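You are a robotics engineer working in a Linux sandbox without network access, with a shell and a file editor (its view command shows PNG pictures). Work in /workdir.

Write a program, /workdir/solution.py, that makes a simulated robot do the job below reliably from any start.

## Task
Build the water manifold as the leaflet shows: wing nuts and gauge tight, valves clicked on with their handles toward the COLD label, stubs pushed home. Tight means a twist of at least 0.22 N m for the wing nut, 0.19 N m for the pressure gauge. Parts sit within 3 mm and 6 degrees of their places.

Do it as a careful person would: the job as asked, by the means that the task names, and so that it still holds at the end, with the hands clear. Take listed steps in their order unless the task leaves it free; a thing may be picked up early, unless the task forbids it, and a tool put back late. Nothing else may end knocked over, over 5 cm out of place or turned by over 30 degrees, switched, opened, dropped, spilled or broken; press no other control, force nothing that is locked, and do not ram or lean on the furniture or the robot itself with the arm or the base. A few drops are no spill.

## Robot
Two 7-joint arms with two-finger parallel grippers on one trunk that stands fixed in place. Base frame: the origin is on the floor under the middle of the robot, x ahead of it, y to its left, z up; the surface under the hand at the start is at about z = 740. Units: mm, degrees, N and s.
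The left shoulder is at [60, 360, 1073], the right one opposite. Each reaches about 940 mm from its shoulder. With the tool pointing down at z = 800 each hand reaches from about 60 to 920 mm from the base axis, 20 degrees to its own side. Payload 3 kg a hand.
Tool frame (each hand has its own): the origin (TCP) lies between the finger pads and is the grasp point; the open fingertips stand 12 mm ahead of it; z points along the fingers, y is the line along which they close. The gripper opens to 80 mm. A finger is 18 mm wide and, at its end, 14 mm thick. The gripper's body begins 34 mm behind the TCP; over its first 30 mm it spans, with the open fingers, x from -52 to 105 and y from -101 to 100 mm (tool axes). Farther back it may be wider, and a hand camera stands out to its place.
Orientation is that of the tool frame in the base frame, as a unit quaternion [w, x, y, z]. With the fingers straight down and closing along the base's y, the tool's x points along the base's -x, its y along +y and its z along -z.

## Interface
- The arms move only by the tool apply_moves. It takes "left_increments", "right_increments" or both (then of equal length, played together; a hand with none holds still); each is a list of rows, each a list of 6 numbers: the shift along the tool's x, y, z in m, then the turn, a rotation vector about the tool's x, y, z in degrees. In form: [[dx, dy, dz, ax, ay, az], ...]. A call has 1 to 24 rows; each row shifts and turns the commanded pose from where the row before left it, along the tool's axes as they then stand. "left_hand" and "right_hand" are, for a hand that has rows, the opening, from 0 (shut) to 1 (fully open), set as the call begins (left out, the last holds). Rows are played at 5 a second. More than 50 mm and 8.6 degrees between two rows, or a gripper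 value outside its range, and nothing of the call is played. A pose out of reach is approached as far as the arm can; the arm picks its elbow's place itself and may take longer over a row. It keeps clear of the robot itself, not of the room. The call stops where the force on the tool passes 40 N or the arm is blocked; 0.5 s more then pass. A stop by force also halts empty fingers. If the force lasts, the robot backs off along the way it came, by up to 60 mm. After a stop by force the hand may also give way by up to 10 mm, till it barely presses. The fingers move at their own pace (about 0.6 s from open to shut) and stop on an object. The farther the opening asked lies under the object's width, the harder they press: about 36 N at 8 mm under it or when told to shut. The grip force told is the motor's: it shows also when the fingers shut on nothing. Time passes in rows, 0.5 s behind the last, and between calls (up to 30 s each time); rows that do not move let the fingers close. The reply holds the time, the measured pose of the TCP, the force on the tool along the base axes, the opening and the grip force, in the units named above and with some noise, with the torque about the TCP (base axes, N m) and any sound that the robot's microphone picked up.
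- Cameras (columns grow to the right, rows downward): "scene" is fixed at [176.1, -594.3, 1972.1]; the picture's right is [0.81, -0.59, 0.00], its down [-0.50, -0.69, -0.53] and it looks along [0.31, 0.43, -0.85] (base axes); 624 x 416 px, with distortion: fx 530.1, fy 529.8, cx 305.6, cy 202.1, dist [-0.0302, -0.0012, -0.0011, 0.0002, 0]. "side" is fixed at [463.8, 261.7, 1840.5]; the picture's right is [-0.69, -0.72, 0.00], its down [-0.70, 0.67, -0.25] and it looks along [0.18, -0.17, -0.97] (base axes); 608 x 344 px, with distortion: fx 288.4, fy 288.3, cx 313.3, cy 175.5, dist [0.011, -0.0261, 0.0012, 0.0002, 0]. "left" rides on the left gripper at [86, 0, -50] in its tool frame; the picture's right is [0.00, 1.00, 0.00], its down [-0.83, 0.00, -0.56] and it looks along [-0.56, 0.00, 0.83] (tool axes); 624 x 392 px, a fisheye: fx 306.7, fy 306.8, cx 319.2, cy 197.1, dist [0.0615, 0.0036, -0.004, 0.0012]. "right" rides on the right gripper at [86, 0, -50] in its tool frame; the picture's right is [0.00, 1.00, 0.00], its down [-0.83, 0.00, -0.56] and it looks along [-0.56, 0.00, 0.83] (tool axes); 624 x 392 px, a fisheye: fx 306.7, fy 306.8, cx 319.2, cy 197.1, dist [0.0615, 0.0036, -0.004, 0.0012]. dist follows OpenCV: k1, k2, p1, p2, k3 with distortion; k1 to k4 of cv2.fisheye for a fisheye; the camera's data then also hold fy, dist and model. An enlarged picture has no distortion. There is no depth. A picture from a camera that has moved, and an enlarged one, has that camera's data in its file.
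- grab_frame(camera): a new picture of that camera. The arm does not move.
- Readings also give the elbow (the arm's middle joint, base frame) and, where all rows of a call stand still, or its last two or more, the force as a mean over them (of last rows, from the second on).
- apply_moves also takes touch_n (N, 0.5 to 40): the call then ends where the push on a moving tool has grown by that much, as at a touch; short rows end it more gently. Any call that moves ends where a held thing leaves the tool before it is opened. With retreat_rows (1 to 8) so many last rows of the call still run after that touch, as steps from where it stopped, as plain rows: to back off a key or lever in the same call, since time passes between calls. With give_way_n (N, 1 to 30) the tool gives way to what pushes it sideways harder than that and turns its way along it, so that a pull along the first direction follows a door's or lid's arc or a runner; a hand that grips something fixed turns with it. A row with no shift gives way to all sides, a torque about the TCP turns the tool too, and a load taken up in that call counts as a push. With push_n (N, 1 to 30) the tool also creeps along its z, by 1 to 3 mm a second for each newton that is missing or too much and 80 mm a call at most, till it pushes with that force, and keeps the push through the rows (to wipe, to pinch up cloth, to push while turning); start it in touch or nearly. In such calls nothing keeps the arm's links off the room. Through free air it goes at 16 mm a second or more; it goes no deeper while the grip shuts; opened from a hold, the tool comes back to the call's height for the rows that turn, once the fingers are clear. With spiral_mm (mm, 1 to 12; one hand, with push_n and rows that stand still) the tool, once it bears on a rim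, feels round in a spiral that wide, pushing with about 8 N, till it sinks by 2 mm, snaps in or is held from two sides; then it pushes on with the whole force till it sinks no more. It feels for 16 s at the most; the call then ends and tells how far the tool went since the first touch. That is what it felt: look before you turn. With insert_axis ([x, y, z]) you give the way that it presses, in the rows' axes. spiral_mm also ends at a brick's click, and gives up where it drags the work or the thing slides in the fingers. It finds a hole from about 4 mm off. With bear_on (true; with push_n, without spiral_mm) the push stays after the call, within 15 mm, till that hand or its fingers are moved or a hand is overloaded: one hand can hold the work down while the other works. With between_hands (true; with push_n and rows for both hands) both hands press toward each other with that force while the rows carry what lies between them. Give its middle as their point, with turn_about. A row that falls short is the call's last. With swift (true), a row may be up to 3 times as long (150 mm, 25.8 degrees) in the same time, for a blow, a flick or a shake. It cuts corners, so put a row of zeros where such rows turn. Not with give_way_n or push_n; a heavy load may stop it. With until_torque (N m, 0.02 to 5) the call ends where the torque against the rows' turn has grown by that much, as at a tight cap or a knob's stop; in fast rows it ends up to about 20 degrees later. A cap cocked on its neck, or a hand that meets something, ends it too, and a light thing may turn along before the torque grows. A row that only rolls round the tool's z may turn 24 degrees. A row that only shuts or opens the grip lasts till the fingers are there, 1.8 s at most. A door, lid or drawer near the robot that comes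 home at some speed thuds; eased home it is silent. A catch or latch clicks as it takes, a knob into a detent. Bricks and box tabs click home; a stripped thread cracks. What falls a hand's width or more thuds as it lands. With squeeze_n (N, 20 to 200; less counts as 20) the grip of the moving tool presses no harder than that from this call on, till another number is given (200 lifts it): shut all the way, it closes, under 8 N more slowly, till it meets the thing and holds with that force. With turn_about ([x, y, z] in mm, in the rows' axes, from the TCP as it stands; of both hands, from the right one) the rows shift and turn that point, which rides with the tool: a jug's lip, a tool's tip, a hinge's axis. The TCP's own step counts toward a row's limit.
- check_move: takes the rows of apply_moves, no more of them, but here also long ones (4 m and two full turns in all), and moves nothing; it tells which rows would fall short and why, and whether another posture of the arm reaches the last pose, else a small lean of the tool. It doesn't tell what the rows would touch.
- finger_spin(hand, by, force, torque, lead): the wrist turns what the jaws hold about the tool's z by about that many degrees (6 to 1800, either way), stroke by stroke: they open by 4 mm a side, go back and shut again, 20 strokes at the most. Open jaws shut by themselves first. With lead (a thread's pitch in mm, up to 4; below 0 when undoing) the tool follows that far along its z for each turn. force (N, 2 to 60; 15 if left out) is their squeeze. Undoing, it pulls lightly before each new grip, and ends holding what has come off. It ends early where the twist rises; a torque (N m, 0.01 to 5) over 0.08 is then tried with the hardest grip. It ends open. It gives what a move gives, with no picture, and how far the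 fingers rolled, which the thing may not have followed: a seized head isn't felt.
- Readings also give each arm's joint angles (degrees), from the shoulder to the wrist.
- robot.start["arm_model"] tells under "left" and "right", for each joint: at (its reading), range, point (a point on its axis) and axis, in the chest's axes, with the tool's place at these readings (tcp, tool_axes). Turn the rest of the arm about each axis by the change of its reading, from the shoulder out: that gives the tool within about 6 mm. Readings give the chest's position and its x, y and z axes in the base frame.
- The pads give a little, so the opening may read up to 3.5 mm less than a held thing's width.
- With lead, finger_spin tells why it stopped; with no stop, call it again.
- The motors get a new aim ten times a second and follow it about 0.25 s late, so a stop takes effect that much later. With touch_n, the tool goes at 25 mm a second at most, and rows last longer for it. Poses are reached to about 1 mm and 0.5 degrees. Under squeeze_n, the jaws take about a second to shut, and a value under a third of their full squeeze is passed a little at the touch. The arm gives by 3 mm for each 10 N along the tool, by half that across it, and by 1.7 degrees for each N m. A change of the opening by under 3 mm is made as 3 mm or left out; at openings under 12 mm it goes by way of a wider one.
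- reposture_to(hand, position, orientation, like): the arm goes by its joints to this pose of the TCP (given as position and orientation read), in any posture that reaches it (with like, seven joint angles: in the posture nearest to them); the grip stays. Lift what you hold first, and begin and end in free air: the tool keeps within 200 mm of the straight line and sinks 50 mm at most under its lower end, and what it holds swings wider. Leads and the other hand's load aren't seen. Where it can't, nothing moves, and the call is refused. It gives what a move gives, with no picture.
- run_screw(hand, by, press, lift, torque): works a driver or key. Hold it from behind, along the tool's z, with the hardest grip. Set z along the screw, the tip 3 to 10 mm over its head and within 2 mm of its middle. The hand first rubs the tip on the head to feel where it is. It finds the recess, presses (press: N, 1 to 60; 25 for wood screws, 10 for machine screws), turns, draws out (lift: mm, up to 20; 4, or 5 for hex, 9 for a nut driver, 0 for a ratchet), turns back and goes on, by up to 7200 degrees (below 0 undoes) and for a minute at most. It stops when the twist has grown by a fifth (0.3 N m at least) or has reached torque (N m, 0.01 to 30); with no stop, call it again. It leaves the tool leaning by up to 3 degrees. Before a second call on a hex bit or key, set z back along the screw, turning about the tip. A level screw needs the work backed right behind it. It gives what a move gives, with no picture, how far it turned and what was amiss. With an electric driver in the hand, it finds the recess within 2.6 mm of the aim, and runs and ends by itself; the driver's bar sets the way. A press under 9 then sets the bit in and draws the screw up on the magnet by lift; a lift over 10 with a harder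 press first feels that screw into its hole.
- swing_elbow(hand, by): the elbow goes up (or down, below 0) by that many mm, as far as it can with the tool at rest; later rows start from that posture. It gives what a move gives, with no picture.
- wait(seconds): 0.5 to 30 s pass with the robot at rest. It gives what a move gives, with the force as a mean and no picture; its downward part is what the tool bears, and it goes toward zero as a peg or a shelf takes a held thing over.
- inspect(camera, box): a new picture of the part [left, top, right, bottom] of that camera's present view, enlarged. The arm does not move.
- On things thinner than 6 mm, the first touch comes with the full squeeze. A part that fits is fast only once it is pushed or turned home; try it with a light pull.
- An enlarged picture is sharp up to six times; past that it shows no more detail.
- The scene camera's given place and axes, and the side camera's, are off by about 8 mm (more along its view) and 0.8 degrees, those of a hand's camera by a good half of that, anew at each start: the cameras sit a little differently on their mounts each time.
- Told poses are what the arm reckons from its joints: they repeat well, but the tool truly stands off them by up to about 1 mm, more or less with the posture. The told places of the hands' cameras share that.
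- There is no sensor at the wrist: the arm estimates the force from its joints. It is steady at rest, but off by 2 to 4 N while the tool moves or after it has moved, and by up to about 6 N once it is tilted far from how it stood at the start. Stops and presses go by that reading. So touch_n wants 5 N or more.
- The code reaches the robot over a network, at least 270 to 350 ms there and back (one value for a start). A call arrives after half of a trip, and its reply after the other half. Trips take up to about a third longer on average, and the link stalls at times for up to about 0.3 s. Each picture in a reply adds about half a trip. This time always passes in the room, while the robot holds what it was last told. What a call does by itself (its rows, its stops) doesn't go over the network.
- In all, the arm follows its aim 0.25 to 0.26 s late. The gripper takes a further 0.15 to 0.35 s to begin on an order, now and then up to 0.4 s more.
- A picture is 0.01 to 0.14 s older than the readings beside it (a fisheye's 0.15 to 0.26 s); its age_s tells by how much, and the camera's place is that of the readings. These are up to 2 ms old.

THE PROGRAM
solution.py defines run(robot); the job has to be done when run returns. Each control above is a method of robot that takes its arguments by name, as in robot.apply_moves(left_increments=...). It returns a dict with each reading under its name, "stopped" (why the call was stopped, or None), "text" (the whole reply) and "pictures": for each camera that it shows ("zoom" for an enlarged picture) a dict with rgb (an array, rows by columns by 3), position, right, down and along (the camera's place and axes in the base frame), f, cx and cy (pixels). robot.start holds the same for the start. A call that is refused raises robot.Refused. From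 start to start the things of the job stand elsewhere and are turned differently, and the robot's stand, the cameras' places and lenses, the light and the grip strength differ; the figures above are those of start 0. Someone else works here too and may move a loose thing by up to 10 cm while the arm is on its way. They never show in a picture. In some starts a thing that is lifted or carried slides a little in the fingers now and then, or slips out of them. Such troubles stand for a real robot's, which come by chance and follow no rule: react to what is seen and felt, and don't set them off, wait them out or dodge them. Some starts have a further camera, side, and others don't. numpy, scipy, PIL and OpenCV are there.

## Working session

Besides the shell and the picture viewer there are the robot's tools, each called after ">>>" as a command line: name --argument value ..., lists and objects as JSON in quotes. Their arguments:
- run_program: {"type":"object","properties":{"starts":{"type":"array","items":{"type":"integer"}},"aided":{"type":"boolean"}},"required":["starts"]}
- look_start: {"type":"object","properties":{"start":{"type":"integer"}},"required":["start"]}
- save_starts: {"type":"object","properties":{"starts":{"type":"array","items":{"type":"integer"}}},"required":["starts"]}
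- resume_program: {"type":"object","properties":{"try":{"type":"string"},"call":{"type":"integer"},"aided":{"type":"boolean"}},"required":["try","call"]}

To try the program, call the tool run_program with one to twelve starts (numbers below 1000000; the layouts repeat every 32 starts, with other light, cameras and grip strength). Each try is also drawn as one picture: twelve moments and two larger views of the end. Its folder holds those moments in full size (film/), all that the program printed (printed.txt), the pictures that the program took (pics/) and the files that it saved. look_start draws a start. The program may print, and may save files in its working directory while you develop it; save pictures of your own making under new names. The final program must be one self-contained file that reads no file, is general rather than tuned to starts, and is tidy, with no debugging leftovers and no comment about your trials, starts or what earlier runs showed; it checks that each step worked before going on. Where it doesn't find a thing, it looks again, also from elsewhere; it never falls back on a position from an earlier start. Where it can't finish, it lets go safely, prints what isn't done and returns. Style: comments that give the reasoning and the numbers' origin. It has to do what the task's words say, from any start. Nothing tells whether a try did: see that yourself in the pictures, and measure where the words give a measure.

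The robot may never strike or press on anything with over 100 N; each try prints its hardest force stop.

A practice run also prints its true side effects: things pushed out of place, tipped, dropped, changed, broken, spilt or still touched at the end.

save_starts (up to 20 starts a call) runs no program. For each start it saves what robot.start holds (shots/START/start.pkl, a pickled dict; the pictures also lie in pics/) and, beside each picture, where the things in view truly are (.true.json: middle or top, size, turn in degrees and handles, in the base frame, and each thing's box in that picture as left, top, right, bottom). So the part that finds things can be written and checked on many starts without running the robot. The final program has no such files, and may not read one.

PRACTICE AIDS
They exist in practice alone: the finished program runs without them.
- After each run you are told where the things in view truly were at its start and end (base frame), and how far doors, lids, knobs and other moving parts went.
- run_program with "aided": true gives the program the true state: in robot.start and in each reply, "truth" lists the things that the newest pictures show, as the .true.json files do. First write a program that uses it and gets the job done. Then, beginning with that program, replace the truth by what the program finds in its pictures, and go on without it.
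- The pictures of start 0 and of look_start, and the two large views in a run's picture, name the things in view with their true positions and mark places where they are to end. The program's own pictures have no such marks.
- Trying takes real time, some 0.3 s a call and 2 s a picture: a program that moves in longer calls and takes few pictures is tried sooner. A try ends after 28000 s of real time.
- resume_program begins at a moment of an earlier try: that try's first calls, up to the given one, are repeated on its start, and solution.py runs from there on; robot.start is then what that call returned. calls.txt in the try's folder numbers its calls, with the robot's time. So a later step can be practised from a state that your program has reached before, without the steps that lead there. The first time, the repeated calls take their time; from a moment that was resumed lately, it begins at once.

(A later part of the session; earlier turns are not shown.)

```bash
cd /workdir && cat src/f_search.py
```

```text
# ---------------------------------------------------------------------------------------------
# Finding things whose place is not known
# ---------------------------------------------------------------------------------------------

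CELL, LAYER, LAYERS = 5, 8, 13
# The quality of a fit: a true one mostly lies above GOOD, and seldom below FAIR; a false one below POOR.
GOOD, FAIR, POOR = 0.42, 0.3, 0.19
# The same for the edges alone, where a picture shows too little of a thing to judge its colours.
SHARP, BLUNT = 0.5, 0.35


class Evidence:
    """A grid over the bench that holds, for each colour, the share of views that see it there.
    On a real surface all views agree. What the known things account for is left out."""

    x, y = np.arange(250, 1200, CELL), np.arange(-750, 750, CELL)

    def __init__(self, views, known):
        self.share = np.zeros((SEAM + 1, LAYERS, len(self.x), len(self.y)), np.float32)
        weights = np.full(self.share.shape[1:], 0.02, np.float32)
        for view in views:
            maps = view.maps[:SEAM + 1].copy()
            for thing in known:
                if view.shows(thing.middle, thing.shape.radius):
                    for corners, colour in thing.shape.pieces:
                        # Something may lie on a thing, but the leaflet is printed in all colours.
                        for c in range(SEAM + 1) if thing.kind is LEAFLET else {colour, WOOD, SEAM} - {UNSURE}:
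                            view.paint(maps[c], apply(thing.T, corners), int(c == WOOD), 3)
            blur = CELL / 3 * view.f / (view.camera[2, 3] - TABLE)
            maps = [cv2.GaussianBlur(m, (0, 0), blur) for m in maps]
            for k in range(LAYERS):
                points = np.stack(np.broadcast_arrays(self.x[:, None], self.y, TABLE + LAYER * k), -1)
                uv, _ = view.project(points)
                weight = sample(view.free, uv) * unit(view.camera[:3, 3] - points)[..., 2] ** 2
                weights[k] += weight
                for c, m in enumerate(maps):
                    self.share[c, k] += weight * sample(m, uv)
        self.share /= weights

    def sweep(self, kind, bench, perches=()):
        """For each place on the bench where the colours bear a kind of thing out, the likeliest
        place first, a few clearly different poses. perches: further heights at which a part may lie."""
        pad = int(kind.shape.radius / CELL) + 6
        share = np.pad(self.share * bench(self.x[:, None], self.y), ((0, 0), (0, 0), (pad, pad), (pad, pad)))
        nx, ny = self.share.shape[2:]

        def agreement(T, colour, points):
            total = np.zeros((nx, ny), np.float32)
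            for i, j, k in (apply(T, points) / [CELL, CELL, LAYER]).round().astype(int) + [pad, pad, 0]:
                total += share[colour, min(k, LAYERS - 1), i:i + nx, j:j + ny]
            return total / len(points)

        step = min(15, np.degrees(1.6 * CELL / kind.shape.radius))
        poses, scores, lifts = [], [], kind.lifts + perches * bool(kind.pinches)
        for rest in kind.rests + kind.leans:
            groups, ring = probes(kind.shape, rest)
            yaws = np.arange(0, 360 / len(kind.twins) if abs(rest[2, 2]) > 0.99 else 360, step)
            # The leaflet stands facing its reader.
            for lift, yaw in itertools.product(lifts, range(-30, 31, 2) if kind is LEAFLET else yaws):
                T = shift(z=lift) @ turn('z', yaw)
                poses.append(T @ rest)
                inside = np.prod([agreement(T, *group) for group in groups], 0) ** (1 / len(groups))
                around = 1 - agreement(T, SEAM, ring) if groups[0][0] == SEAM else agreement(T, WOOD, ring)
                scores.append(inside * around)
        scores, poses = np.array(scores), np.array(poses)
        best = scores.max(0)
        peaks = np.argwhere((best == cv2.dilate(best, np.ones((7, 7)))) & (best > 0.1))
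        for i, j in sorted(peaks, key=lambda peak: -best[tuple(peak)]):
            rows, columns = slice(max(i - 2, 0), i + 3), slice(max(j - 2, 0), j + 3)
            near = scores[:, rows, columns]
            a, b = np.unravel_index(near.reshape(len(near), -1).argmax(1), near.shape[1:])
            starts = shift(self.x[rows][a], self.y[columns][b], TABLE) @ poses
            yield distinct(kind, starts, near.max((1, 2)))

    def bench(self):
        """A test of whether places lie on the bench: the least rectangle round the largest
        stretch of wood. The floor beyond it is grey, like the straps and nuts."""
        wood = cv2.morphologyEx(np.uint8(self.share[WOOD, 0] > 0.7), cv2.MORPH_OPEN, np.ones((9, 9)))
        _, labels, sizes, _ = cv2.connectedComponentsWithStats(wood)
        i, j = np.nonzero(labels == 1 + sizes[1:, cv2.CC_STAT_AREA].argmax())
        middle, size, slant = cv2.minAreaRect(np.float32(np.c_[self.x[i], self.y[j]]))
        into = inv(shift(*middle) @ turn('z', slant))

        def on_bench(x, y, margin=0):
            points = apply(into, np.stack(np.broadcast_arrays(x, y, 0), -1))
            return (np.abs(points[..., :2]) < np.array(size) / 2 - margin).all(-1)
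        return on_bench


def probes(shape, rest):
    """For each colour, points at which a resting shape shows it from above; and a ring round the
    shape that must be clear. A thing of bare wood shows only by its edges."""
    sky = rest[2, :3] * 1e4
    points = apply(rest, shape.skin - 1.5 * shape.normal)
    seen = (shape.normal @ rest[2, :3] > -0.1) & ~shape.hides(shape.skin + 0.5 * shape.normal, sky)
    seen &= points[:, 2] < LAYER * LAYERS
    colours = [c for c in range(BRASS, SEAM) if (seen & (shape.colour == c)).sum() > 8]
    groups = [(c, points[seen & (shape.colour == c)][:60 // len(colours)]) for c in colours]
    if not groups:
        edge = shape.edge[shape.outline(sky)[0]]
        edge = apply(rest, edge[~shape.hides(edge, sky)])
        groups = [(SEAM, edge[::1 + len(edge) // 100])]
    rim = apply(rest, shape.corners)[:, None, :2] + lathe((7 if colours else 15, 0), sides=8)[:, :2]
    hull = ConvexHull(rim.reshape(-1, 2))
    rim = hull.points[np.r_[hull.vertices, hull.vertices[0]]]
    along = np.r_[0, np.cumsum(norm(np.diff(rim, axis=0)))]
    ring = np.transpose([np.interp(np.arange(30) / 30 * along[-1], along, c) for c in rim.T])
    inner = np.vstack([points for _, points in groups])
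    gap, nearest = cKDTree(inner[:, :2]).query(ring)
    return groups, np.c_[ring, inner[nearest, 2]][gap < 45]


def distinct(kind, poses, scores):
    """The best few poses; each that is taken counts against those that lie as it does."""
    marks = apply(poses[:, None] @ kind.twins, kind.shape.skin[:30])
    kept, worth = [], scores.copy()
    while len(kept) < 4 and worth.max() > 0.5 * scores.max():
        k = worth.argmax()
        kept.append(poses[k])
        worth[norm(poses[:, 2, :3] - poses[k, 2, :3]) < 0.1] *= 0.75
        worth[norm(marks - marks[k, 0]).max(2).min(1) < 12] = 0
    return kept


def likeness(thing, views, others=()):
    """The share of the thing's visible skin that has the right colour in the pictures."""
    shape, shares = thing.shape, []
    for colour in set(shape.colour) - {UNSURE}:
        chosen = np.flatnonzero(shape.colour == colour)[:120]
        points, right, total = apply(thing.T, shape.skin[chosen]), 0, 0
        for view in views:
            if view.shows(thing.middle, shape.radius):
                eye, uv = view.camera[:3, 3], view.project(points)[0][None]
                weight = (unit(eye - points) * (shape.normal[chosen] @ thing.T[:3, :3].T)).sum(1)
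                weight = np.maximum(weight, 0) * in_sight(points, thing, view, [*thing.riders, *others])
                right, total = right + weight @ sample(view.maps[colour], uv)[0], total + weight.sum()
        # A pose gains nothing by hiding a colour that the pictures do not show.
        shares.append((right + 0.4) / (total + 2))
    return np.prod(shares) ** (1 / len(shares))


def quality(thing, views, others):
    return edge_score(thing, views, others) * likeness(thing, views, others) ** 0.5


def levelled(thing):
    """The pose of the plain rest that the thing is closest to, if it is close to any."""
    kind, level = thing.kind, Thing(thing.kind, thing.T)
    spin = kind.righting(thing.T)[1]
    level.budge(np.r_[0, 0, 0, spin])
    T = min((kind.grounded(level.T, TABLE + lift) for lift in kind.lifts),
            key=lambda T: abs(T[2, 3] - level.T[2, 3]))
    if np.degrees(norm(spin)) < (12 if kind.round else 40) and level.T[2, 3] - T[2, 3] < 8:
        return T


def gap_to(thing, others, inset=0):
    """How far points on or under the thing's skin are from the nearest of the others."""
    points = apply(thing.T, (thing.shape.skin - inset * thing.shape.normal)[:300])
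    return np.min([np.full(len(points), 50)] + [
        other.shape.distance(apply(inv(other.T), points)) for other in others
        if norm(other.middle - thing.middle) < other.shape.radius + thing.shape.radius + 10], 0)


def refined(thing, views, others, reaches):
    for reach in reaches:
        snap(thing, views, others, reach)
    fit([thing], views, others, (1.5,), slack=0.001)
    return quality(thing, views, others), thing


def best_of(fits, doubted=None, doubt=0):
    return max(fits, key=lambda found: found[0] - doubt * (found[1] is doubted))


def settle(like, starts, views, others):
    """The quality of the best fit from these starting poses, and a copy of the thing at that fit."""
    give = LOOSE if like.kind.pinches else FLAT
    fits = []
    for T in starts:
        fits.append(refined(like.copy(T, give), views, others, (10, 5)))
        if fits[-1][0] > GOOD:
            break
    score, thing = best_of(fits)
    if score < POOR or give is FLAT:
        return score, thing
    score, thing = best_of([(score, thing)] + [refined(like.copy(thing.T @ double, give), views, others, (6, 3))
                                               for double in like.kind.doubles])
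    # Height and lean are what pictures from above tell worst, so a plain rest is preferred,
    # the more so with nothing near to lean on, or if the fit has sunk into the bench.
    rests = [T for T in (levelled(thing), levelled(Thing(like.kind, starts[0]))) if T is not None]
    flats = [refined(like.copy(T, FLAT), views, others, (6, 3)) for T in rests]
    sunk = apply(thing.T, thing.shape.corners)[:, 2].min() < TABLE - 3
    doubt = 0.3 if sunk else 0.15 if gap_to(thing, others).min() > 4 else 0.04
    return best_of([(score, thing)] + flats, thing, doubt)


def candidates(kind, count, places, views, known):
    """Fits of a kind of thing at the places of a sweep, till count of them are good."""
    found = []
    for starts in itertools.islice(places, count + 3):
        others = known + [thing for score, thing in found if score > GOOD]
        found.append(settle(Thing(kind, starts[0]), starts, views, others))
        if sum(score > GOOD for score, _ in found) == count:
            break
    return found


def shifted(thing, views):
    """Poses within 110 mm at which the colours best bear out a thing and its riders."""
    parts, marks = [thing, *thing.riders], []
    for part in parts:
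        points = apply(part.T, part.shape.skin + part.shape.normal)
        bare = (part.shape.normal @ part.T[2, :3] > 0.5) & np.isin(part.shape.colour, [RED, BLUE, BLACK, GREY])
        for other in parts:
            bare[bare] = ~other.shape.hides(apply(inv(other.T), points[bare]), other.T[2, :3] * 1e4)
        marks.append(np.c_[points, part.shape.colour][bare][:40])
    marks = np.vstack(marks)
    x, y, yaw = np.reshape(np.meshgrid(range(-110, 111, 7), range(-110, 111, 7), range(-40, 41, 4)), (3, -1))
    moves = shift(x, y) @ shift(*thing.middle) @ turn('z', yaw) @ shift(*-thing.middle)
    scores = np.zeros(len(moves))
    for colour in set(marks[:, 3]):
        points = apply(moves, marks[marks[:, 3] == colour, :3][::3])
        scores += sum(sample(view.maps[int(colour)], view.project(points)[0]).mean(1) for view in views) ** 0.5
    return distinct(thing.kind, moves @ thing.T, scores)


def rack_under(stubs):
    """The rack is as good as invisible, but the stubs stand along its middle from end to end."""
    a, b = max(itertools.combinations([stub.middle for stub in stubs], 2), key=lambda ends: norm(ends[0] - ends[1]))
    return Thing(RACK, shift(*(a + b)[:2] / 2, TABLE) @ turn('z', heading(a - b)), FLAT)


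class Scene:
    """All that is known to be on the bench."""

    # Large and colourful things come first: once known, they no longer pass for the plainer ones.
    ORDER = [[BOARD, *MANIFOLD.values(), LEAFLET], [PEG_BOARD, STAND, *STUB.values()],
             [*VALVE.values(), STRAP, GAUGE], [NUT]]

    def __init__(self):
        self.things, self.bench = [], None
        self.failed = []        # the tool's poses at grips that led to nothing

    def begin(self, views):
        """From the first views, by which the cameras' mounts are measured too."""
        evidence = Evidence(views, [])
        self.bench = evidence.bench()
        marks = [Thing(kind, starts[0], FLAT) for kind in (BOARD, *MANIFOLD.values())
                 for starts in itertools.islice(evidence.sweep(kind, self.bench), 1)]
        fit(marks, views, reaches=(12, 9, 5, 3), calibrate=True)
        self.search(views)
        rough = self.of(LEAFLET, RACK)
        fit(self.without(*rough), views, rough, (3, 2, 1), calibrate=True)

    def update(self, views):
        """Forgets what is no longer where it was, and looks for it anew."""
        if self.of(BOARD):
            self.follow_board(views)
        for thing in self.loose() + self.of(PEG_BOARD, STAND):
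            score, found = settle(thing, [thing.T], views, self.without(thing))
            thing.put(found.T)
            if score < GOOD:
                self.things.remove(thing)
        # What has been dropped may lie on the board, on the rack or on a manifold.
        self.search(views, (18, 33, 52))

    def follow(self, thing, view):
        """Fits a loose thing to a close view, in which it may have rolled away; False if it is not
        seen. A search in one picture is easily misled, so its find has to be good; a poor fit will
        do only just where the thing was expected."""
        others = self.without(thing)
        score, found = settle(thing, [thing.T], [view], others)
        if score < GOOD:
            fits = candidates(thing.kind, 1, Evidence([view], others).sweep(thing.kind, self.bench), [view], others)
            score, found = best_of([(score, found)] + [each for each in fits if each[0] > GOOD])
        expected = norm(found.middle - thing.middle) < 3 and angle(found.T[:3, 2], thing.T[:3, 2]) < 6
        if score < (POOR if expected else FAIR):
            return False
        thing.put(found.T)
        return True

    def follow_board(self, views, give=FLAT):
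        """Fits the board and all that is on it to the views; False if it is not seen."""
        board = self.board
        others = self.without(board, *board.riders)
        level = shift(*board.T[:2, 3], TABLE) @ turn('z', heading(board.T[:3, 0]))
        found = refined(board.copy(level, give), views, others, (6, 3) if give is FLAT else (3,))[1]
        if edge_score(found, views, others) < SHARP and give is FLAT:
            found = best_of([refined(board.copy(T, FLAT), views, others, (10, 5))
                             for T in [found.T, *shifted(board, views)]])[1]
        if edge_score(found, views, others) < BLUNT:
            return False
        board.put(found.T)
        return True

    @property
    def board(self):
        return self.of(BOARD)[0]

    def loose(self):
        fitted = [rider for thing in self.things for rider in thing.riders]
        return [thing for thing in self.without(*fitted) if thing.kind.pinches]

    def of(self, *kinds):
        return [thing for thing in self.things if thing.kind in kinds]

    def without(self, *things):
        return [thing for thing in self.things if thing not in things]

    def distrust(self, tools):
        """The cost of tool poses like one that has failed; after two failures it is endless."""
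        failures = sum(norm((tools - failed)[:, :3] * [30, 30, 30, 1]).max(1) < 12 for failed in self.failed)
        return np.where(failures < 2, 3 * failures, np.inf)

    def missing(self):
        return [kind for kinds in self.ORDER for kind in kinds if len(self.of(kind)) < kind.count]

    def search(self, views, perches=()):
        """Looks for whatever is missing."""
        for kinds in self.ORDER:
            kinds = [kind for kind in kinds if kind in self.missing()]
            evidence = Evidence(views, self.things) if kinds else None
            found = []
            for kind in kinds:
                places = evidence.sweep(kind, self.bench, perches)
                found += candidates(kind, kind.count - len(self.of(kind)), places, views, self.things)
            for score, thing in sorted(found, key=lambda found: -found[0]):
                # The leaflet's print spoils its score, but nothing else is like it.
                believed = score > POOR or thing.kind is LEAFLET
                apart = (gap_to(thing, self.without(*self.of(RACK)), 2) < 0).mean() < 0.2
                if believed and apart and thing.kind in self.missing():
                    self.things.append(thing)
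        racked = [stub for stub in self.of(*STUB.values()) if 45 < stub.middle[2] - TABLE < 62]
        if len(racked) == 5:
            self.things = self.without(*self.of(RACK)) + [rack_under(racked)]
```

```bash
cd /workdir && cat src/g_kin.py src/h_arm.py
```

```text
# ---------------------------------------------------------------------------------------------
# Reach
# ---------------------------------------------------------------------------------------------

def roll_of(T):
    """The turn about the vertical that, with the least possible lean added, gives a tool's pose."""
    x, y = T[..., :3, 0], T[..., :3, 1]
    return np.degrees(np.arctan2(-x[..., 1] - y[..., 0], y[..., 1] - x[..., 0]))


def lean_of(T):
    return np.degrees(np.arccos(np.clip(-T[..., 2, 2], -1, 1)))


class Reach:
    """What one arm can reach with its elbow up. The measures are taken from the arm's model: two
    links, whose joints' axes are cranked against them, and a wrist behind and beside the TCP."""
    UPPER, FORE, CRANKS, BEHIND, BESIDE = 326.6, 392.8, np.radians([14.6, 12.1]), 207, 88

    def __init__(self, start, hand):
        model = start['arm_model'][hand]
        self.side = 1 if hand == 'left' else -1
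        self.shoulder = start['chest position'] + np.array(model['point'][0]) @ start['chest axes']
        self.lo, self.hi = np.transpose(model['range'])
        self.middle = (self.lo[6] + self.hi[6]) / 2

    def stretch(self, tools, rise=0):
        """The least distance from the shoulder to the wrist, with the tool raised by rise mm."""
        gap, z = tools[..., :3, 3] + rise * UP - self.shoulder, tools[..., :3, 2]
        return np.hypot(norm(np.cross(gap, z)) - self.BESIDE, dot(gap, z) - self.BEHIND)

    def spans(self, tools):
        """Whether the elbow has play both ways at these poses, and where the hand comes from above."""
        low, high = self.stretch(tools), self.stretch(tools, 110)
        return (np.minimum(low, high) > 245) & (low < 712) & (high < 715)

    def middle_roll(self, points):
        """The tool's roll at which the last joint is about in mid-range."""
        return heading(points - self.shoulder) + self.side * self.middle

    def winding(self, tools):
        """How far the tool is rolled from there."""
        return wrap(roll_of(tools) - self.middle_roll(tools[..., :3, 3]))

    def posture(self, tools):
        """The places of elbow and wrist, the wrist's bend and the last joint's angle. The wrist lies
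        on that side of the tool from which the forearm comes; a few rounds settle which that is."""
        z = tools[..., :3, 2]
        crosswise = lambda v: v - dot(v, z)[..., None] * z
        root = tools[..., :3, 3] - self.BEHIND * z - self.shoulder
        out = unit(crosswise(root * [1, 1, 0]))
        corner = lambda a, b, d: np.arccos(np.clip((a * a + d * d - b * b) / (2 * a * d), -1, 1))
        for _ in range(5):
            wrist = root - self.BESIDE * out
            d, level = norm(wrist), unit(wrist * [1, 1, 0])
            toward = lambda slope: np.sin(slope)[..., None] * level + np.cos(slope)[..., None] * UP
            slope = np.arccos(wrist[..., 2] / d)
            forearm = toward(slope + corner(self.FORE, self.UPPER, d) + self.CRANKS[1])
            out = unit(crosswise(forearm) + 0.15 * out)
        elbow = self.UPPER * toward(slope - corner(self.UPPER, self.FORE, d))
        bend = np.degrees(np.arctan2(dot(forearm, out), dot(forearm, z)))
        last = self.side * np.degrees(np.arctan2(-dot(out, tools[..., :3, 1]), -dot(out, tools[..., :3, 0])))
        rough = self.middle + self.side * self.winding(tools)
        # Where the tool leans out past the forearm, the wrist is bent the other way.
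        miss = wrap(last - rough)
        return elbow + self.shoulder, wrist + self.shoulder, np.where(np.abs(miss) < 70, bend, -bend), rough + miss

    def headroom(self, tools, elbow, wrist, relief):
        """How far the wrist and the forearm, as a row of balls, stay above the things. The wrist's
        motor stands 80 mm to the inner side; the elbow that the arm picks may swing it by 25 degrees
        round the tool."""
        root = apply(tools, [0, 0, -self.BEHIND])
        back, inward = unit(wrist - root), self.side * unit(np.cross(wrist - root, tools[..., :3, 2]))
        motors = [root + np.hypot(self.BESIDE, 80) * (np.cos(a) * back + np.sin(a) * inward)
                  for a in np.arctan2(80, self.BESIDE) + np.radians([0, -25, 25])]
        forearm = [start + share * (elbow - start)
                   for start, share in ((motors[0], 0.17), (motors[0], 0.33), (wrist, 0.5), (wrist, 0.7))]
        return relief.balls_above(np.stack([root, (root + wrist) / 2, wrist, *motors, *forearm], -2))

    def strain(self, tools, relief):
        """How awkward the tool poses are, endless where they cannot be had. The arm picks its own
        elbow, so the last joint keeps a reserve; with a straight wrist its angle is anyone's guess."""
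        costs, near = np.full(tools.shape[:-2], np.inf), self.spans(tools)
        tools = tools[near]
        elbow, wrist, bend, last = self.posture(tools)
        reserve, stretch = np.minimum(last - self.lo[6], self.hi[6] - last), norm(wrist - self.shoulder)
        room = self.headroom(tools, elbow, wrist, relief)
        cost = (2 * ramp(reserve, 50, 20) ** 2 + 2 * ramp(bend, 25, 5) ** 2 + 2 * ramp(room, 25, 0) ** 2
                + 3 * ramp(stretch, 660, 712) ** 2 + 3 * ramp(stretch, 340, 260) ** 2)
        # The trunk stands about the base's axis.
        able = (room > 3) & (norm(wrist[..., :2]) > 230) & (reserve > 20) & (bend > 5) & (stretch < 712)
        costs[near] = np.where(able, cost, np.inf)
        return costs


# ---------------------------------------------------------------------------------------------
# One arm, its gripper and its camera
# ---------------------------------------------------------------------------------------------

def finger_corners(opening):
    """Both fingers as boxes in the tool frame: the tip and the thicker root."""
    h = opening / 2
    return [corners * [1, side, 1] for side in (1, -1)
            for corners in (box(9, (h, h + 14), (-5, 12)), box(10.5, (h + 1, h + 26), (-34, -5)))]


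def rolls(degrees, stride=22.5, sink=0):
    """Rows that turn the tool about its own z, while it goes on along it by sink mm."""
    n = int(np.ceil(abs(degrees) / stride))
    return [[0, 0, sink / n / 1000, 0, 0, degrees / n] for _ in range(n)]


class Arm:
    PARKED = [-10, -23, -18, 145, -8, 58, -23]      # the joints at the parking place, with the elbow up

    def __init__(self, robot, name):
        self.robot, self.name = robot, name
        self.reach = Reach(robot.start, name)
        self.lens = robot.start['pictures'][name]
        self.mount, self.wood = np.eye(4), None     # its camera's true place, and how it sees the bench
        self.park = shift(420, 560 * self.reach.side, 1050) @ DOWN
        self.load = self.hold = None                # the thing it holds, and the tool's pose in that thing
        self.clicked = False
        self.read(robot.start)
        self.aim = self.T                           # the commanded pose, from which rows start

    def read(self, reply):
        own = lambda key: np.array(reply[f'{self.name}_{key}'], float)
        self.T = pose(Rot.from_quat(np.roll(own('orientation'), -1)).as_matrix(), own('position'))
        self.opening, self.twist, self.joints = own('opening'), own('ft_torque')[2], own('joint angles')
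        self.stopped = reply['stopped'] or 'out of reach' in reply['text']
        self.clicked |= any(sound in reply['text'] for sound in ('click', 'snap'))

    def rows(self, path, stride=45, start=None):
        """Rows through the poses of path; a pose given twice makes a pause."""
        rows, T = [], self.aim if start is None else start
        for goal in path:
            step = offset(T, goal)
            n = int(np.ceil(max(norm(step[:3]) / stride, np.degrees(norm(step[3:])) / 8.4, 1)))
            poses = nudge(T, np.arange(n + 1)[:, None] / n * step)
            local = offset(np.eye(4), inv(poses[:-1]) @ poses[1:])
            rows += np.c_[local[:, :3] / 1000, np.degrees(local[:, 3:])].tolist()
            T = goal
        return rows

    def play(self, rows, opening=None, **options):
        """Plays the rows; False if they were cut short."""
        if opening is not None:
            options[f'{self.name}_hand'] = float(np.clip(opening / 80, 0, 1))
        for i in range(0, len(rows), 24):
            self.read(self.robot.apply_moves(**{f'{self.name}_increments': rows[i:i + 24]}, **options))
            for row in np.array(rows[i:i + 24]):
                self.aim = self.aim @ nudge(np.eye(4), np.r_[1000 * row[:3], np.radians(row[3:])])
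            if self.stopped or 'push_n' in options:
                self.aim = self.T
            if self.stopped:
                return False
        return True

    def move(self, *path, stride=45, **options):
        return self.play(self.rows(path, stride), **options)

    def rest(self, rows=1, **options):
        return self.play([[0.0] * 6] * rows, **options)

    def descend(self, goal, gentle, touch=8, **options):
        """Lines up over goal and comes straight down to it, unless it touches something. The last
        gentle mm go at 10 mm/s, so that the late stop adds only a few newtons."""
        height = self.aim[2, 3] - goal[2, 3]
        over, near = shift(z=height) @ goal, shift(z=min(height, gentle)) @ goal
        rows = self.rows([self.aim] * ('opening' in options) + [over, near]) + self.rows([goal], 2, near)
        return self.play(rows, touch_n=touch, **options)

    def unwind(self):
        """At the parking place: undoes the sideways drift that the elbow gathers over many moves."""
        if np.abs(self.joints - self.PARKED).max() > 12:
            orientation = np.roll(Rot.from_matrix(self.park[:3, :3]).as_quat(), 1)
            with contextlib.suppress(self.robot.Refused):
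                self.read(self.robot.reposture_to(hand=self.name, position=self.park[:3, 3].tolist(),
                                                  orientation=orientation.tolist(), like=self.PARKED))
                self.aim = self.T

    def way(self, A, B):
        """The cost of travel between poses, about a third of the seconds that it takes."""
        roll = np.abs(self.reach.winding(B) - self.reach.winding(A))
        return norm(B[..., :3, 3] - A[..., :3, 3]) / 700 + roll / 130

    def line(self, A, B):
        """Poses from A to B. Roll and lean change evenly as seen from the shoulder, so that the
        joints stay between their values at the ends; the line bends only to keep off the shoulder."""
        ends = np.array([A, B])
        facing = lambda points: turn('z', self.reach.middle_roll(points))
        outward = lambda points: (points - self.reach.shoulder) * [1, 1, 0]
        own = inv(facing(ends[:, :3, 3])) @ ends
        values = np.c_[ends[:, :3, 3], offset(turn('z', roll_of(own)) @ DOWN, own)[:, 3:], roll_of(own)]
        nearest = min(480, *norm(outward(ends[:, :3, 3])))
        for n in range(1, 80):
            p, lean, roll = np.split(np.linspace(*values, n + 1), [3, 6], 1)
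            p = p + unit(outward(p)) * np.maximum(nearest - norm(outward(p)), 0)[:, None]
            poses = pose(p=p) @ facing(p) @ nudge(turn('z', roll[:, 0]) @ DOWN, np.c_[0 * p, lean])
            steps = offset(poses[:-1], poses[1:])
            if norm(steps[:, :3]).max() < 38 and np.degrees(norm(steps[:, 3:])).max() < 8.3:
                break
        return poses

    def picture(self, point=None, radius=1000):
        """An enlarged picture of a ball in the room, or else of all that the camera sees."""
        size = np.array(self.lens['rgb'].shape[1::-1])
        local = UP if point is None else apply(inv(self.T @ CAMERA), point)
        # In a fisheye, pixels go with angles. Below 52 px the enlargement shows nothing more.
        middle = unit(local[:2]) * np.radians(angle(local, UP)) * self.lens['f']
        half = np.clip(np.arctan(radius / norm(local)) * self.lens['f'], 52, size[1] / 2 - 2)
        middle = np.clip(middle + [self.lens['cx'], self.lens['cy']], half, size - half)
        frame = np.r_[middle - half, middle + half].astype(int).tolist()
        view = View(self.robot.inspect(camera=self.name, box=frame)['pictures']['zoom'], self)
        # The pose that comes with a picture is steadier than the readings.
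        self.aim = view.tool
        return view
```

```bash
cd /workdir && cat src/i_plan.py
```

```text
# ---------------------------------------------------------------------------------------------
# Room to move. The hand comes to everything from straight above, so a map of heights is enough.
# ---------------------------------------------------------------------------------------------

def lattice(corners, spacing):
    """Points on the faces of a box."""
    low, high = corners.min(0), corners.max(0)
    axes = [np.linspace(a, b, int(np.ceil((b - a) / spacing)) + 1) for a, b in zip(low, high)]
    points = np.array(list(itertools.product(*axes)))
    return points[((points == low) | (points == high)).any(1)]


@functools.cache
def finger_points(opening):
    return np.vstack([lattice(corners, 5 if corners[:, 2].max() > 0 else 10)
                      for corners in finger_corners(opening)])


# The gripper's body, its plug, its camera with the stalk, and the last link, as the pictures show them.
BODY = np.vstack([lattice(box(20, 102, (-64, -34)), 15), lattice(box(31, 102, (-100, -64)), 26),
                  lattice(box((-52, -30), 16, (-83, -48)), 20), lattice(box((80, 106), 14, (-78, -49)), 15),
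                  lattice(box((30, 80), 10, (-100, -70)), 25), lathe((48, -112), (50, -150), sides=12)])
BODY_CORNERS = np.vstack([lattice(box(20, 102, (-34, -34)), 52), box(31, 102, (-100, -100))[::2],
                          [[106, 0, -49], [-52, 0, -48]]])


class Relief:
    """The height of things over the bench on a 2 mm grid."""
    STEP, LOW, SIZE = 2, np.array([150, -850]), np.array([600, 848])

    def __init__(self, things, under=None):
        heights = np.full(self.SIZE, TABLE, np.float32) if under is None else under.grown[0].copy()
        for thing in things:
            for hull in thing.shape.hulls:
                self._raise(heights, hull, thing.T)
        self.grown = {0: heights}

    def _raise(self, heights, hull, T):
        corners = apply(T, hull.points)
        (i, j), (k, m) = self.cells(corners.min(0)), self.cells(corners.max(0)) + 1
        x, y = np.meshgrid(np.arange(i, k), np.arange(j, m), indexing='ij')
        planes = np.unique(hull.equations.round(4), axis=0) @ inv(T)
        # Along each vertical, the piece lies under all its upper faces and over all its lower ones.
        room = -(np.stack([x, y], -1) * self.STEP + self.LOW) @ planes[:, :2].T - planes[:, 3] + 0.3
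        bound = room / np.where(np.abs(planes[:, 2]) < 1e-4, 1e-4, planes[:, 2])
        upper = planes[:, 2] > -1e-4
        top, bottom = bound[..., upper].min(-1), bound[..., ~upper].max(-1)
        heights[i:k, j:m] = np.maximum(heights[i:k, j:m], np.where(top >= bottom, top, 0))

    def cells(self, points):
        return np.clip((points[..., :2] - self.LOW) / self.STEP, 0, self.SIZE - 1).round().astype(int)

    def height(self, points, margin):
        """The greatest height within margin mm of the points."""
        if margin not in self.grown:
            shape = cv2.MORPH_ELLIPSE if margin < 20 else cv2.MORPH_RECT
            disc = cv2.getStructuringElement(shape, (2 * margin // self.STEP + 1,) * 2)
            self.grown[margin] = cv2.dilate(self.grown[0], disc)
        cells = self.cells(points)
        return self.grown[margin][cells[..., 0], cells[..., 1]]

    def above(self, points, margin):
        """By how much the lowest of each set of points clears it."""
        return (points[..., 2] - self.height(points, margin)).min(-1)

    def balls_above(self, middles):
        """The same for balls as thick as the arm's links, 55 mm in radius."""
        cells = self.cells(middles) // 4
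        return (middles[..., 2] - self._ball_floor[cells[..., 0], cells[..., 1]]).min(-1)

    def _ball_floor(self):
        squares = 55 ** 2 - np.add.outer(*[(4 * self.STEP * np.arange(-6, 7)) ** 2] * 2)
        coarse = cv2.dilate(self.grown[0], np.ones((7, 7)))[2::4, 2::4]
        return grey_dilation(coarse, footprint=squares > 0, structure=np.sqrt(np.abs(squares)))


# ---------------------------------------------------------------------------------------------
# Choosing how to hold a thing, and where to take it
# ---------------------------------------------------------------------------------------------

MOST_LEAN = 58  # beyond this the gripper's body meets the bench
HOME = shift(600, 0, TABLE)


class Holds:
    """Ways to hold one thing: the tool's poses in the room and in the thing's frame, the widths
    between the fingers, how far they open for it, and the costs."""

    def __init__(self, picks, tools, widths, openings, costs):
        self.picks, self.tools, self.widths, self.openings, self.costs = picks, tools, widths, openings, costs

    def __getitem__(self, index):
        return Holds(*(values[index] for values in vars(self).values()))

    def __len__(self):
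        return len(self.costs)

    def charged(self, costs):
        """With these costs added, the cheapest first, and without the impossible ones."""
        costs = self.costs + costs
        order = np.argsort(costs, kind='stable')[:np.isfinite(costs).sum()]
        return Holds(self.picks, self.tools, self.widths, self.openings, costs)[order]

    def unique(self):
        """Of the picks that leave the thing alike in the hand, the cheapest."""
        keys = (self.tools[:, :3] * [20, 20, 20, 0.5] + 0.3).round().reshape(-1, 12) + 0
        return self[np.sort(np.unique(keys, axis=0, return_index=True)[1])]

    def fitting(self, kind, T, lean, slip=0):
        """Those with which the thing can be put down at T, were it alone on the bench. A push may
        make the pads slip, so the fingers can ask for some room below."""
        leans = lean_of(T @ self.tools)
        holds = self.charged(np.where(leans < lean, (leans / 35) ** 2, np.inf))
        return holds.charged(crowding(shift(z=-slip) @ T @ holds.tools, holds.openings, Relief([Thing(kind, T)])))


def finger_room(tools, openings, relief, margin=2):
    room = np.zeros(len(tools))
    for opening in np.unique(openings):
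        chosen = np.broadcast_to(openings == opening, room.shape)
        room[chosen] = relief.above(apply(tools[chosen], finger_points(opening)), margin)
    return room


def crowding(tools, openings, relief):
    """The cost of poses for the lack of room about them; endless where the hand would touch."""
    body = apply(tools, BODY)
    fits = (finger_room(tools, openings, relief) > 0.9) & (relief.above(body, 6) > 3)
    return np.where(fits, 2 * ramp(relief.above(body, 16), 20, 0), np.inf)


def holds_on(thing, around, slews=(0,)):
    """The holds that a thing offers where it lies, among the things of the relief around, with the
    fingers askew by these angles."""
    kind, relief = thing.kind, Relief([thing], around)
    picks, lies, values = [np.zeros((0, 4, 4))], [np.zeros((0, 4, 4))], []
    for pinch, slew in itertools.product(kind.pinches, slews):
        frame = thing.T @ pinch.frame
        upright = abs(frame[2, 2]) > 0.97
        swings = shift(*frame[:3, 3]) @ turn('z', [slew / 2, slew]) @ shift(*-frame[:3, 3])
        if slew and (not pinch.aligns or upright and pinch.sides is ROUND
                     or around.above(apply(swings @ thing.T, thing.shape.skin[:200]), 0).min() < -4):
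            continue
        if pinch.sides is ROUND and not upright:
            frame = frame @ turn('z', heading(frame[2, :3]))        # so that one way to close is level
        frames = swings[1] @ frame @ turn('z', pinch.sides)
        poses = (frames[np.abs(frames[:, 2, 1]) < 0.45, None] @ turn('y', range(0, 360, 5))).reshape(-1, 4, 4)
        poses = poses[lean_of(poses) < MOST_LEAN]
        # Askew, the 18 mm wide fingers have to open further.
        opening = min((pinch.opening + 18 * abs(np.sin(np.radians(slew)))) / np.cos(np.radians(slew)), 80)
        picks.append(poses)
        lies.append(np.broadcast_to(swings[1] @ thing.T, poses.shape))
        values += [(pinch.width, opening, pinch.cost + abs(slew) / 25)] * len(poses)
    picks, lies, (widths, openings, costs) = np.vstack(picks), np.vstack(lies), np.reshape(values, (-1, 3)).T
    # To clear what lies below, the hand may stay higher as long as the pads still cover the pinch.
    lift = np.maximum(2 - finger_room(picks, openings, relief), 0)
    covered = (lift * np.abs(picks[:, 2, 0]) < 6.5) & (lift * -picks[:, 2, 2] < 9)
    picks = shift(z=lift) @ picks
    holds = Holds(picks, inv(lies) @ picks, widths, openings, costs + lift / 6)[covered]
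    holds = holds.charged(crowding(holds.picks, holds.openings, relief) + (lean_of(holds.picks) / 40) ** 2
                          + (finger_room(holds.picks, holds.openings, around, 6) < 0) + 8 * np.abs(holds.picks[:, 2, 1]))
    if kind.round:
        holds.tools = turn('z', 90 - heading(holds.tools[:, :3, 1])) @ holds.tools
    k, swap = np.indices((len(holds), len(kind.swaps))).reshape(2, -1)
    holds = holds[k]
    holds.tools = kind.swaps[swap] @ holds.tools
    return holds


def rough_holds(thing, around):
    """Holds that will do to draw a thing along: the open fingers shut on whatever they get of it,
    or, less surely, the shut ones lean and bear on its middle with an edge."""
    leaning = lambda lean, x, z: shift(*thing.middle) @ turn('z', ROUND) @ turn('y', lean) @ DOWN @ shift(x, 0, z)
    wide = np.vstack([leaning(lean, x, 0) for lean in range(-45, 46, 5) for x in (0, -7, 7, -14, 14)])
    wide = shift(z=2.5 - finger_room(wide, 70, around)) @ wide
    caught = (np.abs(apply(inv(wide) @ thing.T, thing.shape.skin[:200])) < [7, 35, 9]).all(2).sum(1)
    costs = np.where(caught > 4, 4 - 4 * caught / (caught.max() + 1), np.inf)
    shut = np.vstack([leaning(lean, 9 * np.sign(lean), -12) for lean in (25, -25, 12, -12, 40, -40)])
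    shut = shift(z=-finger_room(shut, 0, Relief([thing]), 0)) @ shut
    costs = np.r_[costs + crowding(wide, 70, Relief([thing], around)),
                  6 + np.abs(lean_of(shut) - 25) / 10 + crowding(shift(z=2) @ shut, 0, around)]
    picks, openings = np.vstack([wide, shut]), np.repeat([70, 0], [len(wide), len(shut)])
    return Holds(picks, inv(thing.T) @ picks, openings, openings, costs).charged(0)


@functools.cache
def bare_holds(kind, rest):
    return holds_on(Thing(kind, HOME @ kind.rests[rest]), Relief([])).unique()


class Move:
    """One arm takes a thing at the pose pick, and brings it to end: into its seat, or else onto the bench."""

    def __init__(self, arm, thing, hold, end, seat, cost):
        self.arm, self.thing, self.end, self.seat, self.cost = arm, thing, end, seat, cost
        self.pick, self.hold, self.width, self.opening = hold.picks, hold.tools, hold.widths, hold.openings


class Planner:
    """Plans for one thing, with all else staying as it is. Where no single move seats it, it is set
    down and taken anew; what each pose on the bench is worth is worked out backward from the seat."""
    PAIRS = 20000       # of a hold and a pose, the most that are weighed at a time
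    # How often it is set down, and how far askew the fingers may come at first; the surest way first.
    WAYS = [(0, [0]), (1, [0]), (2, [0]), (1, [25, -25, 50, -50]), (2, [25, -25, 50, -50])]

    def __init__(self, scene, arms, thing, seat=None):
        self.scene, self.arms, self.thing, self.kind, self.seat = scene, arms, thing, thing.kind, seat
        self.around = Relief(scene.without(thing))
        self.goal = scene.board.T @ seat.place if seat else thing.T
        self.worth = functools.cache(self._worth)

    def plan(self, ways=WAYS, step=np.eye(4)):
        """The first move of the best plan, in the first of these ways that will do; if asked, for
        the thing after a step along the bench."""
        for stops, slews in ways:
            holds, moves = holds_on(Thing(self.kind, step @ self.thing.T), self.around, slews), []
            holds = holds.charged(self.scene.distrust(holds.picks))
            for arm in self.arms:
                own = holds.charged(arm.reach.strain(holds.picks, self.around) + arm.way(arm.aim, holds.picks))
                moves += self.moves(arm, own.unique(), stops) if len(own) else []
            if moves:
                return min(moves, key=lambda move: move.cost)

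    def go_on(self, arm):
        """The same for the thing as the arm already holds it. With no seat, it is just put aside."""
        holds = Holds(arm.aim[None], arm.hold[None], *np.full((3, 1), arm.opening + PLAY))
        for stops in (0, 1, 2) if self.seat else (1,):
            moves = self.moves(arm, holds, stops)
            if moves:
                return min(moves, key=lambda move: move.cost)

    def drag(self):
        """Where the thing cannot be taken as it lies: an arm, its pose and opening for drawing the
        thing along the bench, and a short step after which it can be taken."""
        thing, relief = self.thing, Relief([self.thing], self.around)
        rough = rough_holds(thing, self.around)
        rough = rough.charged(self.scene.distrust(rough.picks))
        options = [(arm, rough.charged(arm.reach.strain(rough.picks, relief))[:60]) for arm in self.arms]
        outline = apply(thing.T, thing.shape.skin[:150])
        ways = sorted(apply(turn('z', range(0, 360, 20)), [1, 0, 0]), key=lambda way: way @ (thing.middle - HOME[:3, 3]))
        for length, way in itertools.product((60, 100, 30), ways):
            path, step = outline + np.linspace(10, length + 8, 12)[:, None, None] * way, shift(*length * way)
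            if self.around.height(path, 2).max() > TABLE or not self.scene.bench(*path[-1].T[:2], 20).all():
                continue
            able = []
            for arm, holds in options:
                ends = [shift(*share * length * way + UP) @ holds.picks for share in (0.33, 0.67, 1)]
                holds = holds.charged(np.max([arm.reach.strain(tools, self.around)
                                              + crowding(tools, holds.openings, self.around) for tools in ends], 0))
                able += [(holds.costs[0], arm, holds[0])] if len(holds) else []
            if able and self.plan(step=step):
                _, arm, hold = min(able, key=lambda option: option[0])
                return arm, thing, hold.picks, hold.openings, step

    def moves(self, arm, holds, stops):
        """The best move to each way of putting the thing down, after a closer look at the room."""
        moves = []
        for able, ends, costs in self.onward(arm, holds, stops, self.kind.puts):
            costs = costs + able.costs + arm.way(able.picks, ends[:, None] @ able.tools)
            e, k = np.unravel_index(np.argsort(costs, None)[:min(200, np.isfinite(costs).sum())], costs.shape)
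            costs = costs[e, k] + crowding(ends[e] @ able.tools[k], able.openings[k], self.around)
            moves += [Move(arm, self.thing, able[k[i]], ends[e[i]], None if stops else self.seat, costs[i])
                      for i in np.argsort(costs)[:1] if np.isfinite(costs[i])]
        return moves

    def onward(self, arm, holds, stops, puts):
        """For each way in which the held thing can be put down next: the holds that allow it, the
        thing's poses there, and for each pair of these the cost from there to the end."""
        if not stops:
            return [self.into_seat(arm, holds)]
        return [self.onto_bench(arm, holds, put, self.worth(self.kind.righting(put)[0], stops - 1)) for put in puts]

    def into_seat(self, arm, holds):
        seat, ends = self.seat, self.goal @ turn('z', self.seat.turns)
        holds = holds.fitting(self.kind, self.goal, seat.lean, seat.slip)[:self.PAIRS // 4 // len(ends)]
        tools = ends[:, None] @ holds.tools
        costs = arm.reach.strain(tools, self.around) + seat.blindness(self.scene.board, tools)
        able = np.isfinite(costs)
        tools, openings = tools[able], np.broadcast_to(holds.openings, able.shape)[able]
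        # The camera has to see the place where the part goes in.
        mouth = apply(self.goal, [0, 0, seat.depth + 4])
        eyes = apply(shift(z=seat.depth + 10) @ tools, CAMERA[:3, 3])
        sight = mouth + np.linspace(0.25, 1, 20)[:, None] * (eyes[:, None] - mouth)
        costs[able] += (crowding(shift(z=-seat.slip) @ tools, openings, self.around)
                        + (finger_room(tools, openings, self.around, 6) < 0) + 2 * (self.around.above(sight, 6) < 0))
        return holds, ends, costs

    def onto_bench(self, arm, holds, put, worth):
        ends = self.places[0] @ HOME @ put
        # The farther a thing has to roll into its rest, the less sure is where it ends.
        worth = worth + 4 * norm(self.kind.righting(put)[1]) ** 0.5
        able = np.isfinite(worth)
        able[able] = self.around.height(apply(ends[able], self.kind.shape.skin[:80]), 30).max(1) <= TABLE
        holds = holds[:len(holds) * able.any()].fitting(self.kind, HOME @ put, MOST_LEAN)
        holds = holds[:self.PAIRS // max(able.sum(), 1)]
        return holds, ends[able], worth[able, None] + self.effort(arm, ends[able, None] @ holds.tools)

    def effort(self, arm, tools):
        """The arm's strain, with a rough look at the room for its hand."""
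        costs = arm.reach.strain(tools, self.around)
        able = np.isfinite(costs)
        costs[able] += np.where(self.around.above(apply(tools[able], BODY_CORNERS), 26) > 0, 0, np.inf)
        return costs

    def _worth(self, rest, stops):
        """For each of the places, the least cost of seating the thing from there."""
        places, detours = self.places
        if not self.seat:
            return detours
        worth = np.full(detours.shape, np.inf)
        for arm in self.arms:
            for holds, _, costs in self.onward(arm, bare_holds(self.kind, rest), stops, self.kind.rests):
                holds = holds.charged(costs.min(0, initial=np.inf))[:self.PAIRS // max(detours.size, 1)]
                if len(holds):
                    costs = holds.costs + self.effort(arm, places[:, :, None] @ holds.picks)
                    best = holds[costs.argmin(2).ravel()]
                    room = crowding(places.reshape(-1, 4, 4) @ best.picks, best.openings, self.around)
                    worth = np.minimum(worth, costs.min(2) + room.reshape(worth.shape))
        if self.kind.round and abs(self.kind.rests[rest][2, 2]) > 0.99:
            worth[:] = worth.min(1, keepdims=True)
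        return worth + detours

    def places(self):
        """Steps from HOME to bare places well apart from each other, in all turns; and what it costs
        to go by them."""
        points = np.array(list(itertools.product(range(380, 800, 15), range(-600, 601, 15), [TABLE])), float)
        points = points[self.scene.bench(*points.T[:2], 80) & (self.around.height(points, 50) <= TABLE)]
        # A roomy place is preferred, and one from which the thing has not had to be moved before.
        detour = ((norm((points - self.goal[:3, 3])[:, :2]) + norm((points - self.thing.middle)[:, :2])) / 500
                  + (self.around.height(points, 70) > TABLE)
                  + sum(2 * (norm((points - place)[:, :2]) < 40) for place in self.thing.places))
        spots, left = [], detour.copy()
        while len(spots) < 12 and np.isfinite(left).any():
            spots.append(left.argmin())
            left[norm(points - points[spots[-1]]) < 60 + 5 * len(spots)] = np.inf
        places = pose(p=points[spots])[:, None] @ turn('z', range(0, 360, 20)) @ inv(HOME)
        return places, np.broadcast_to(detour[spots, None], places.shape[:2])
```

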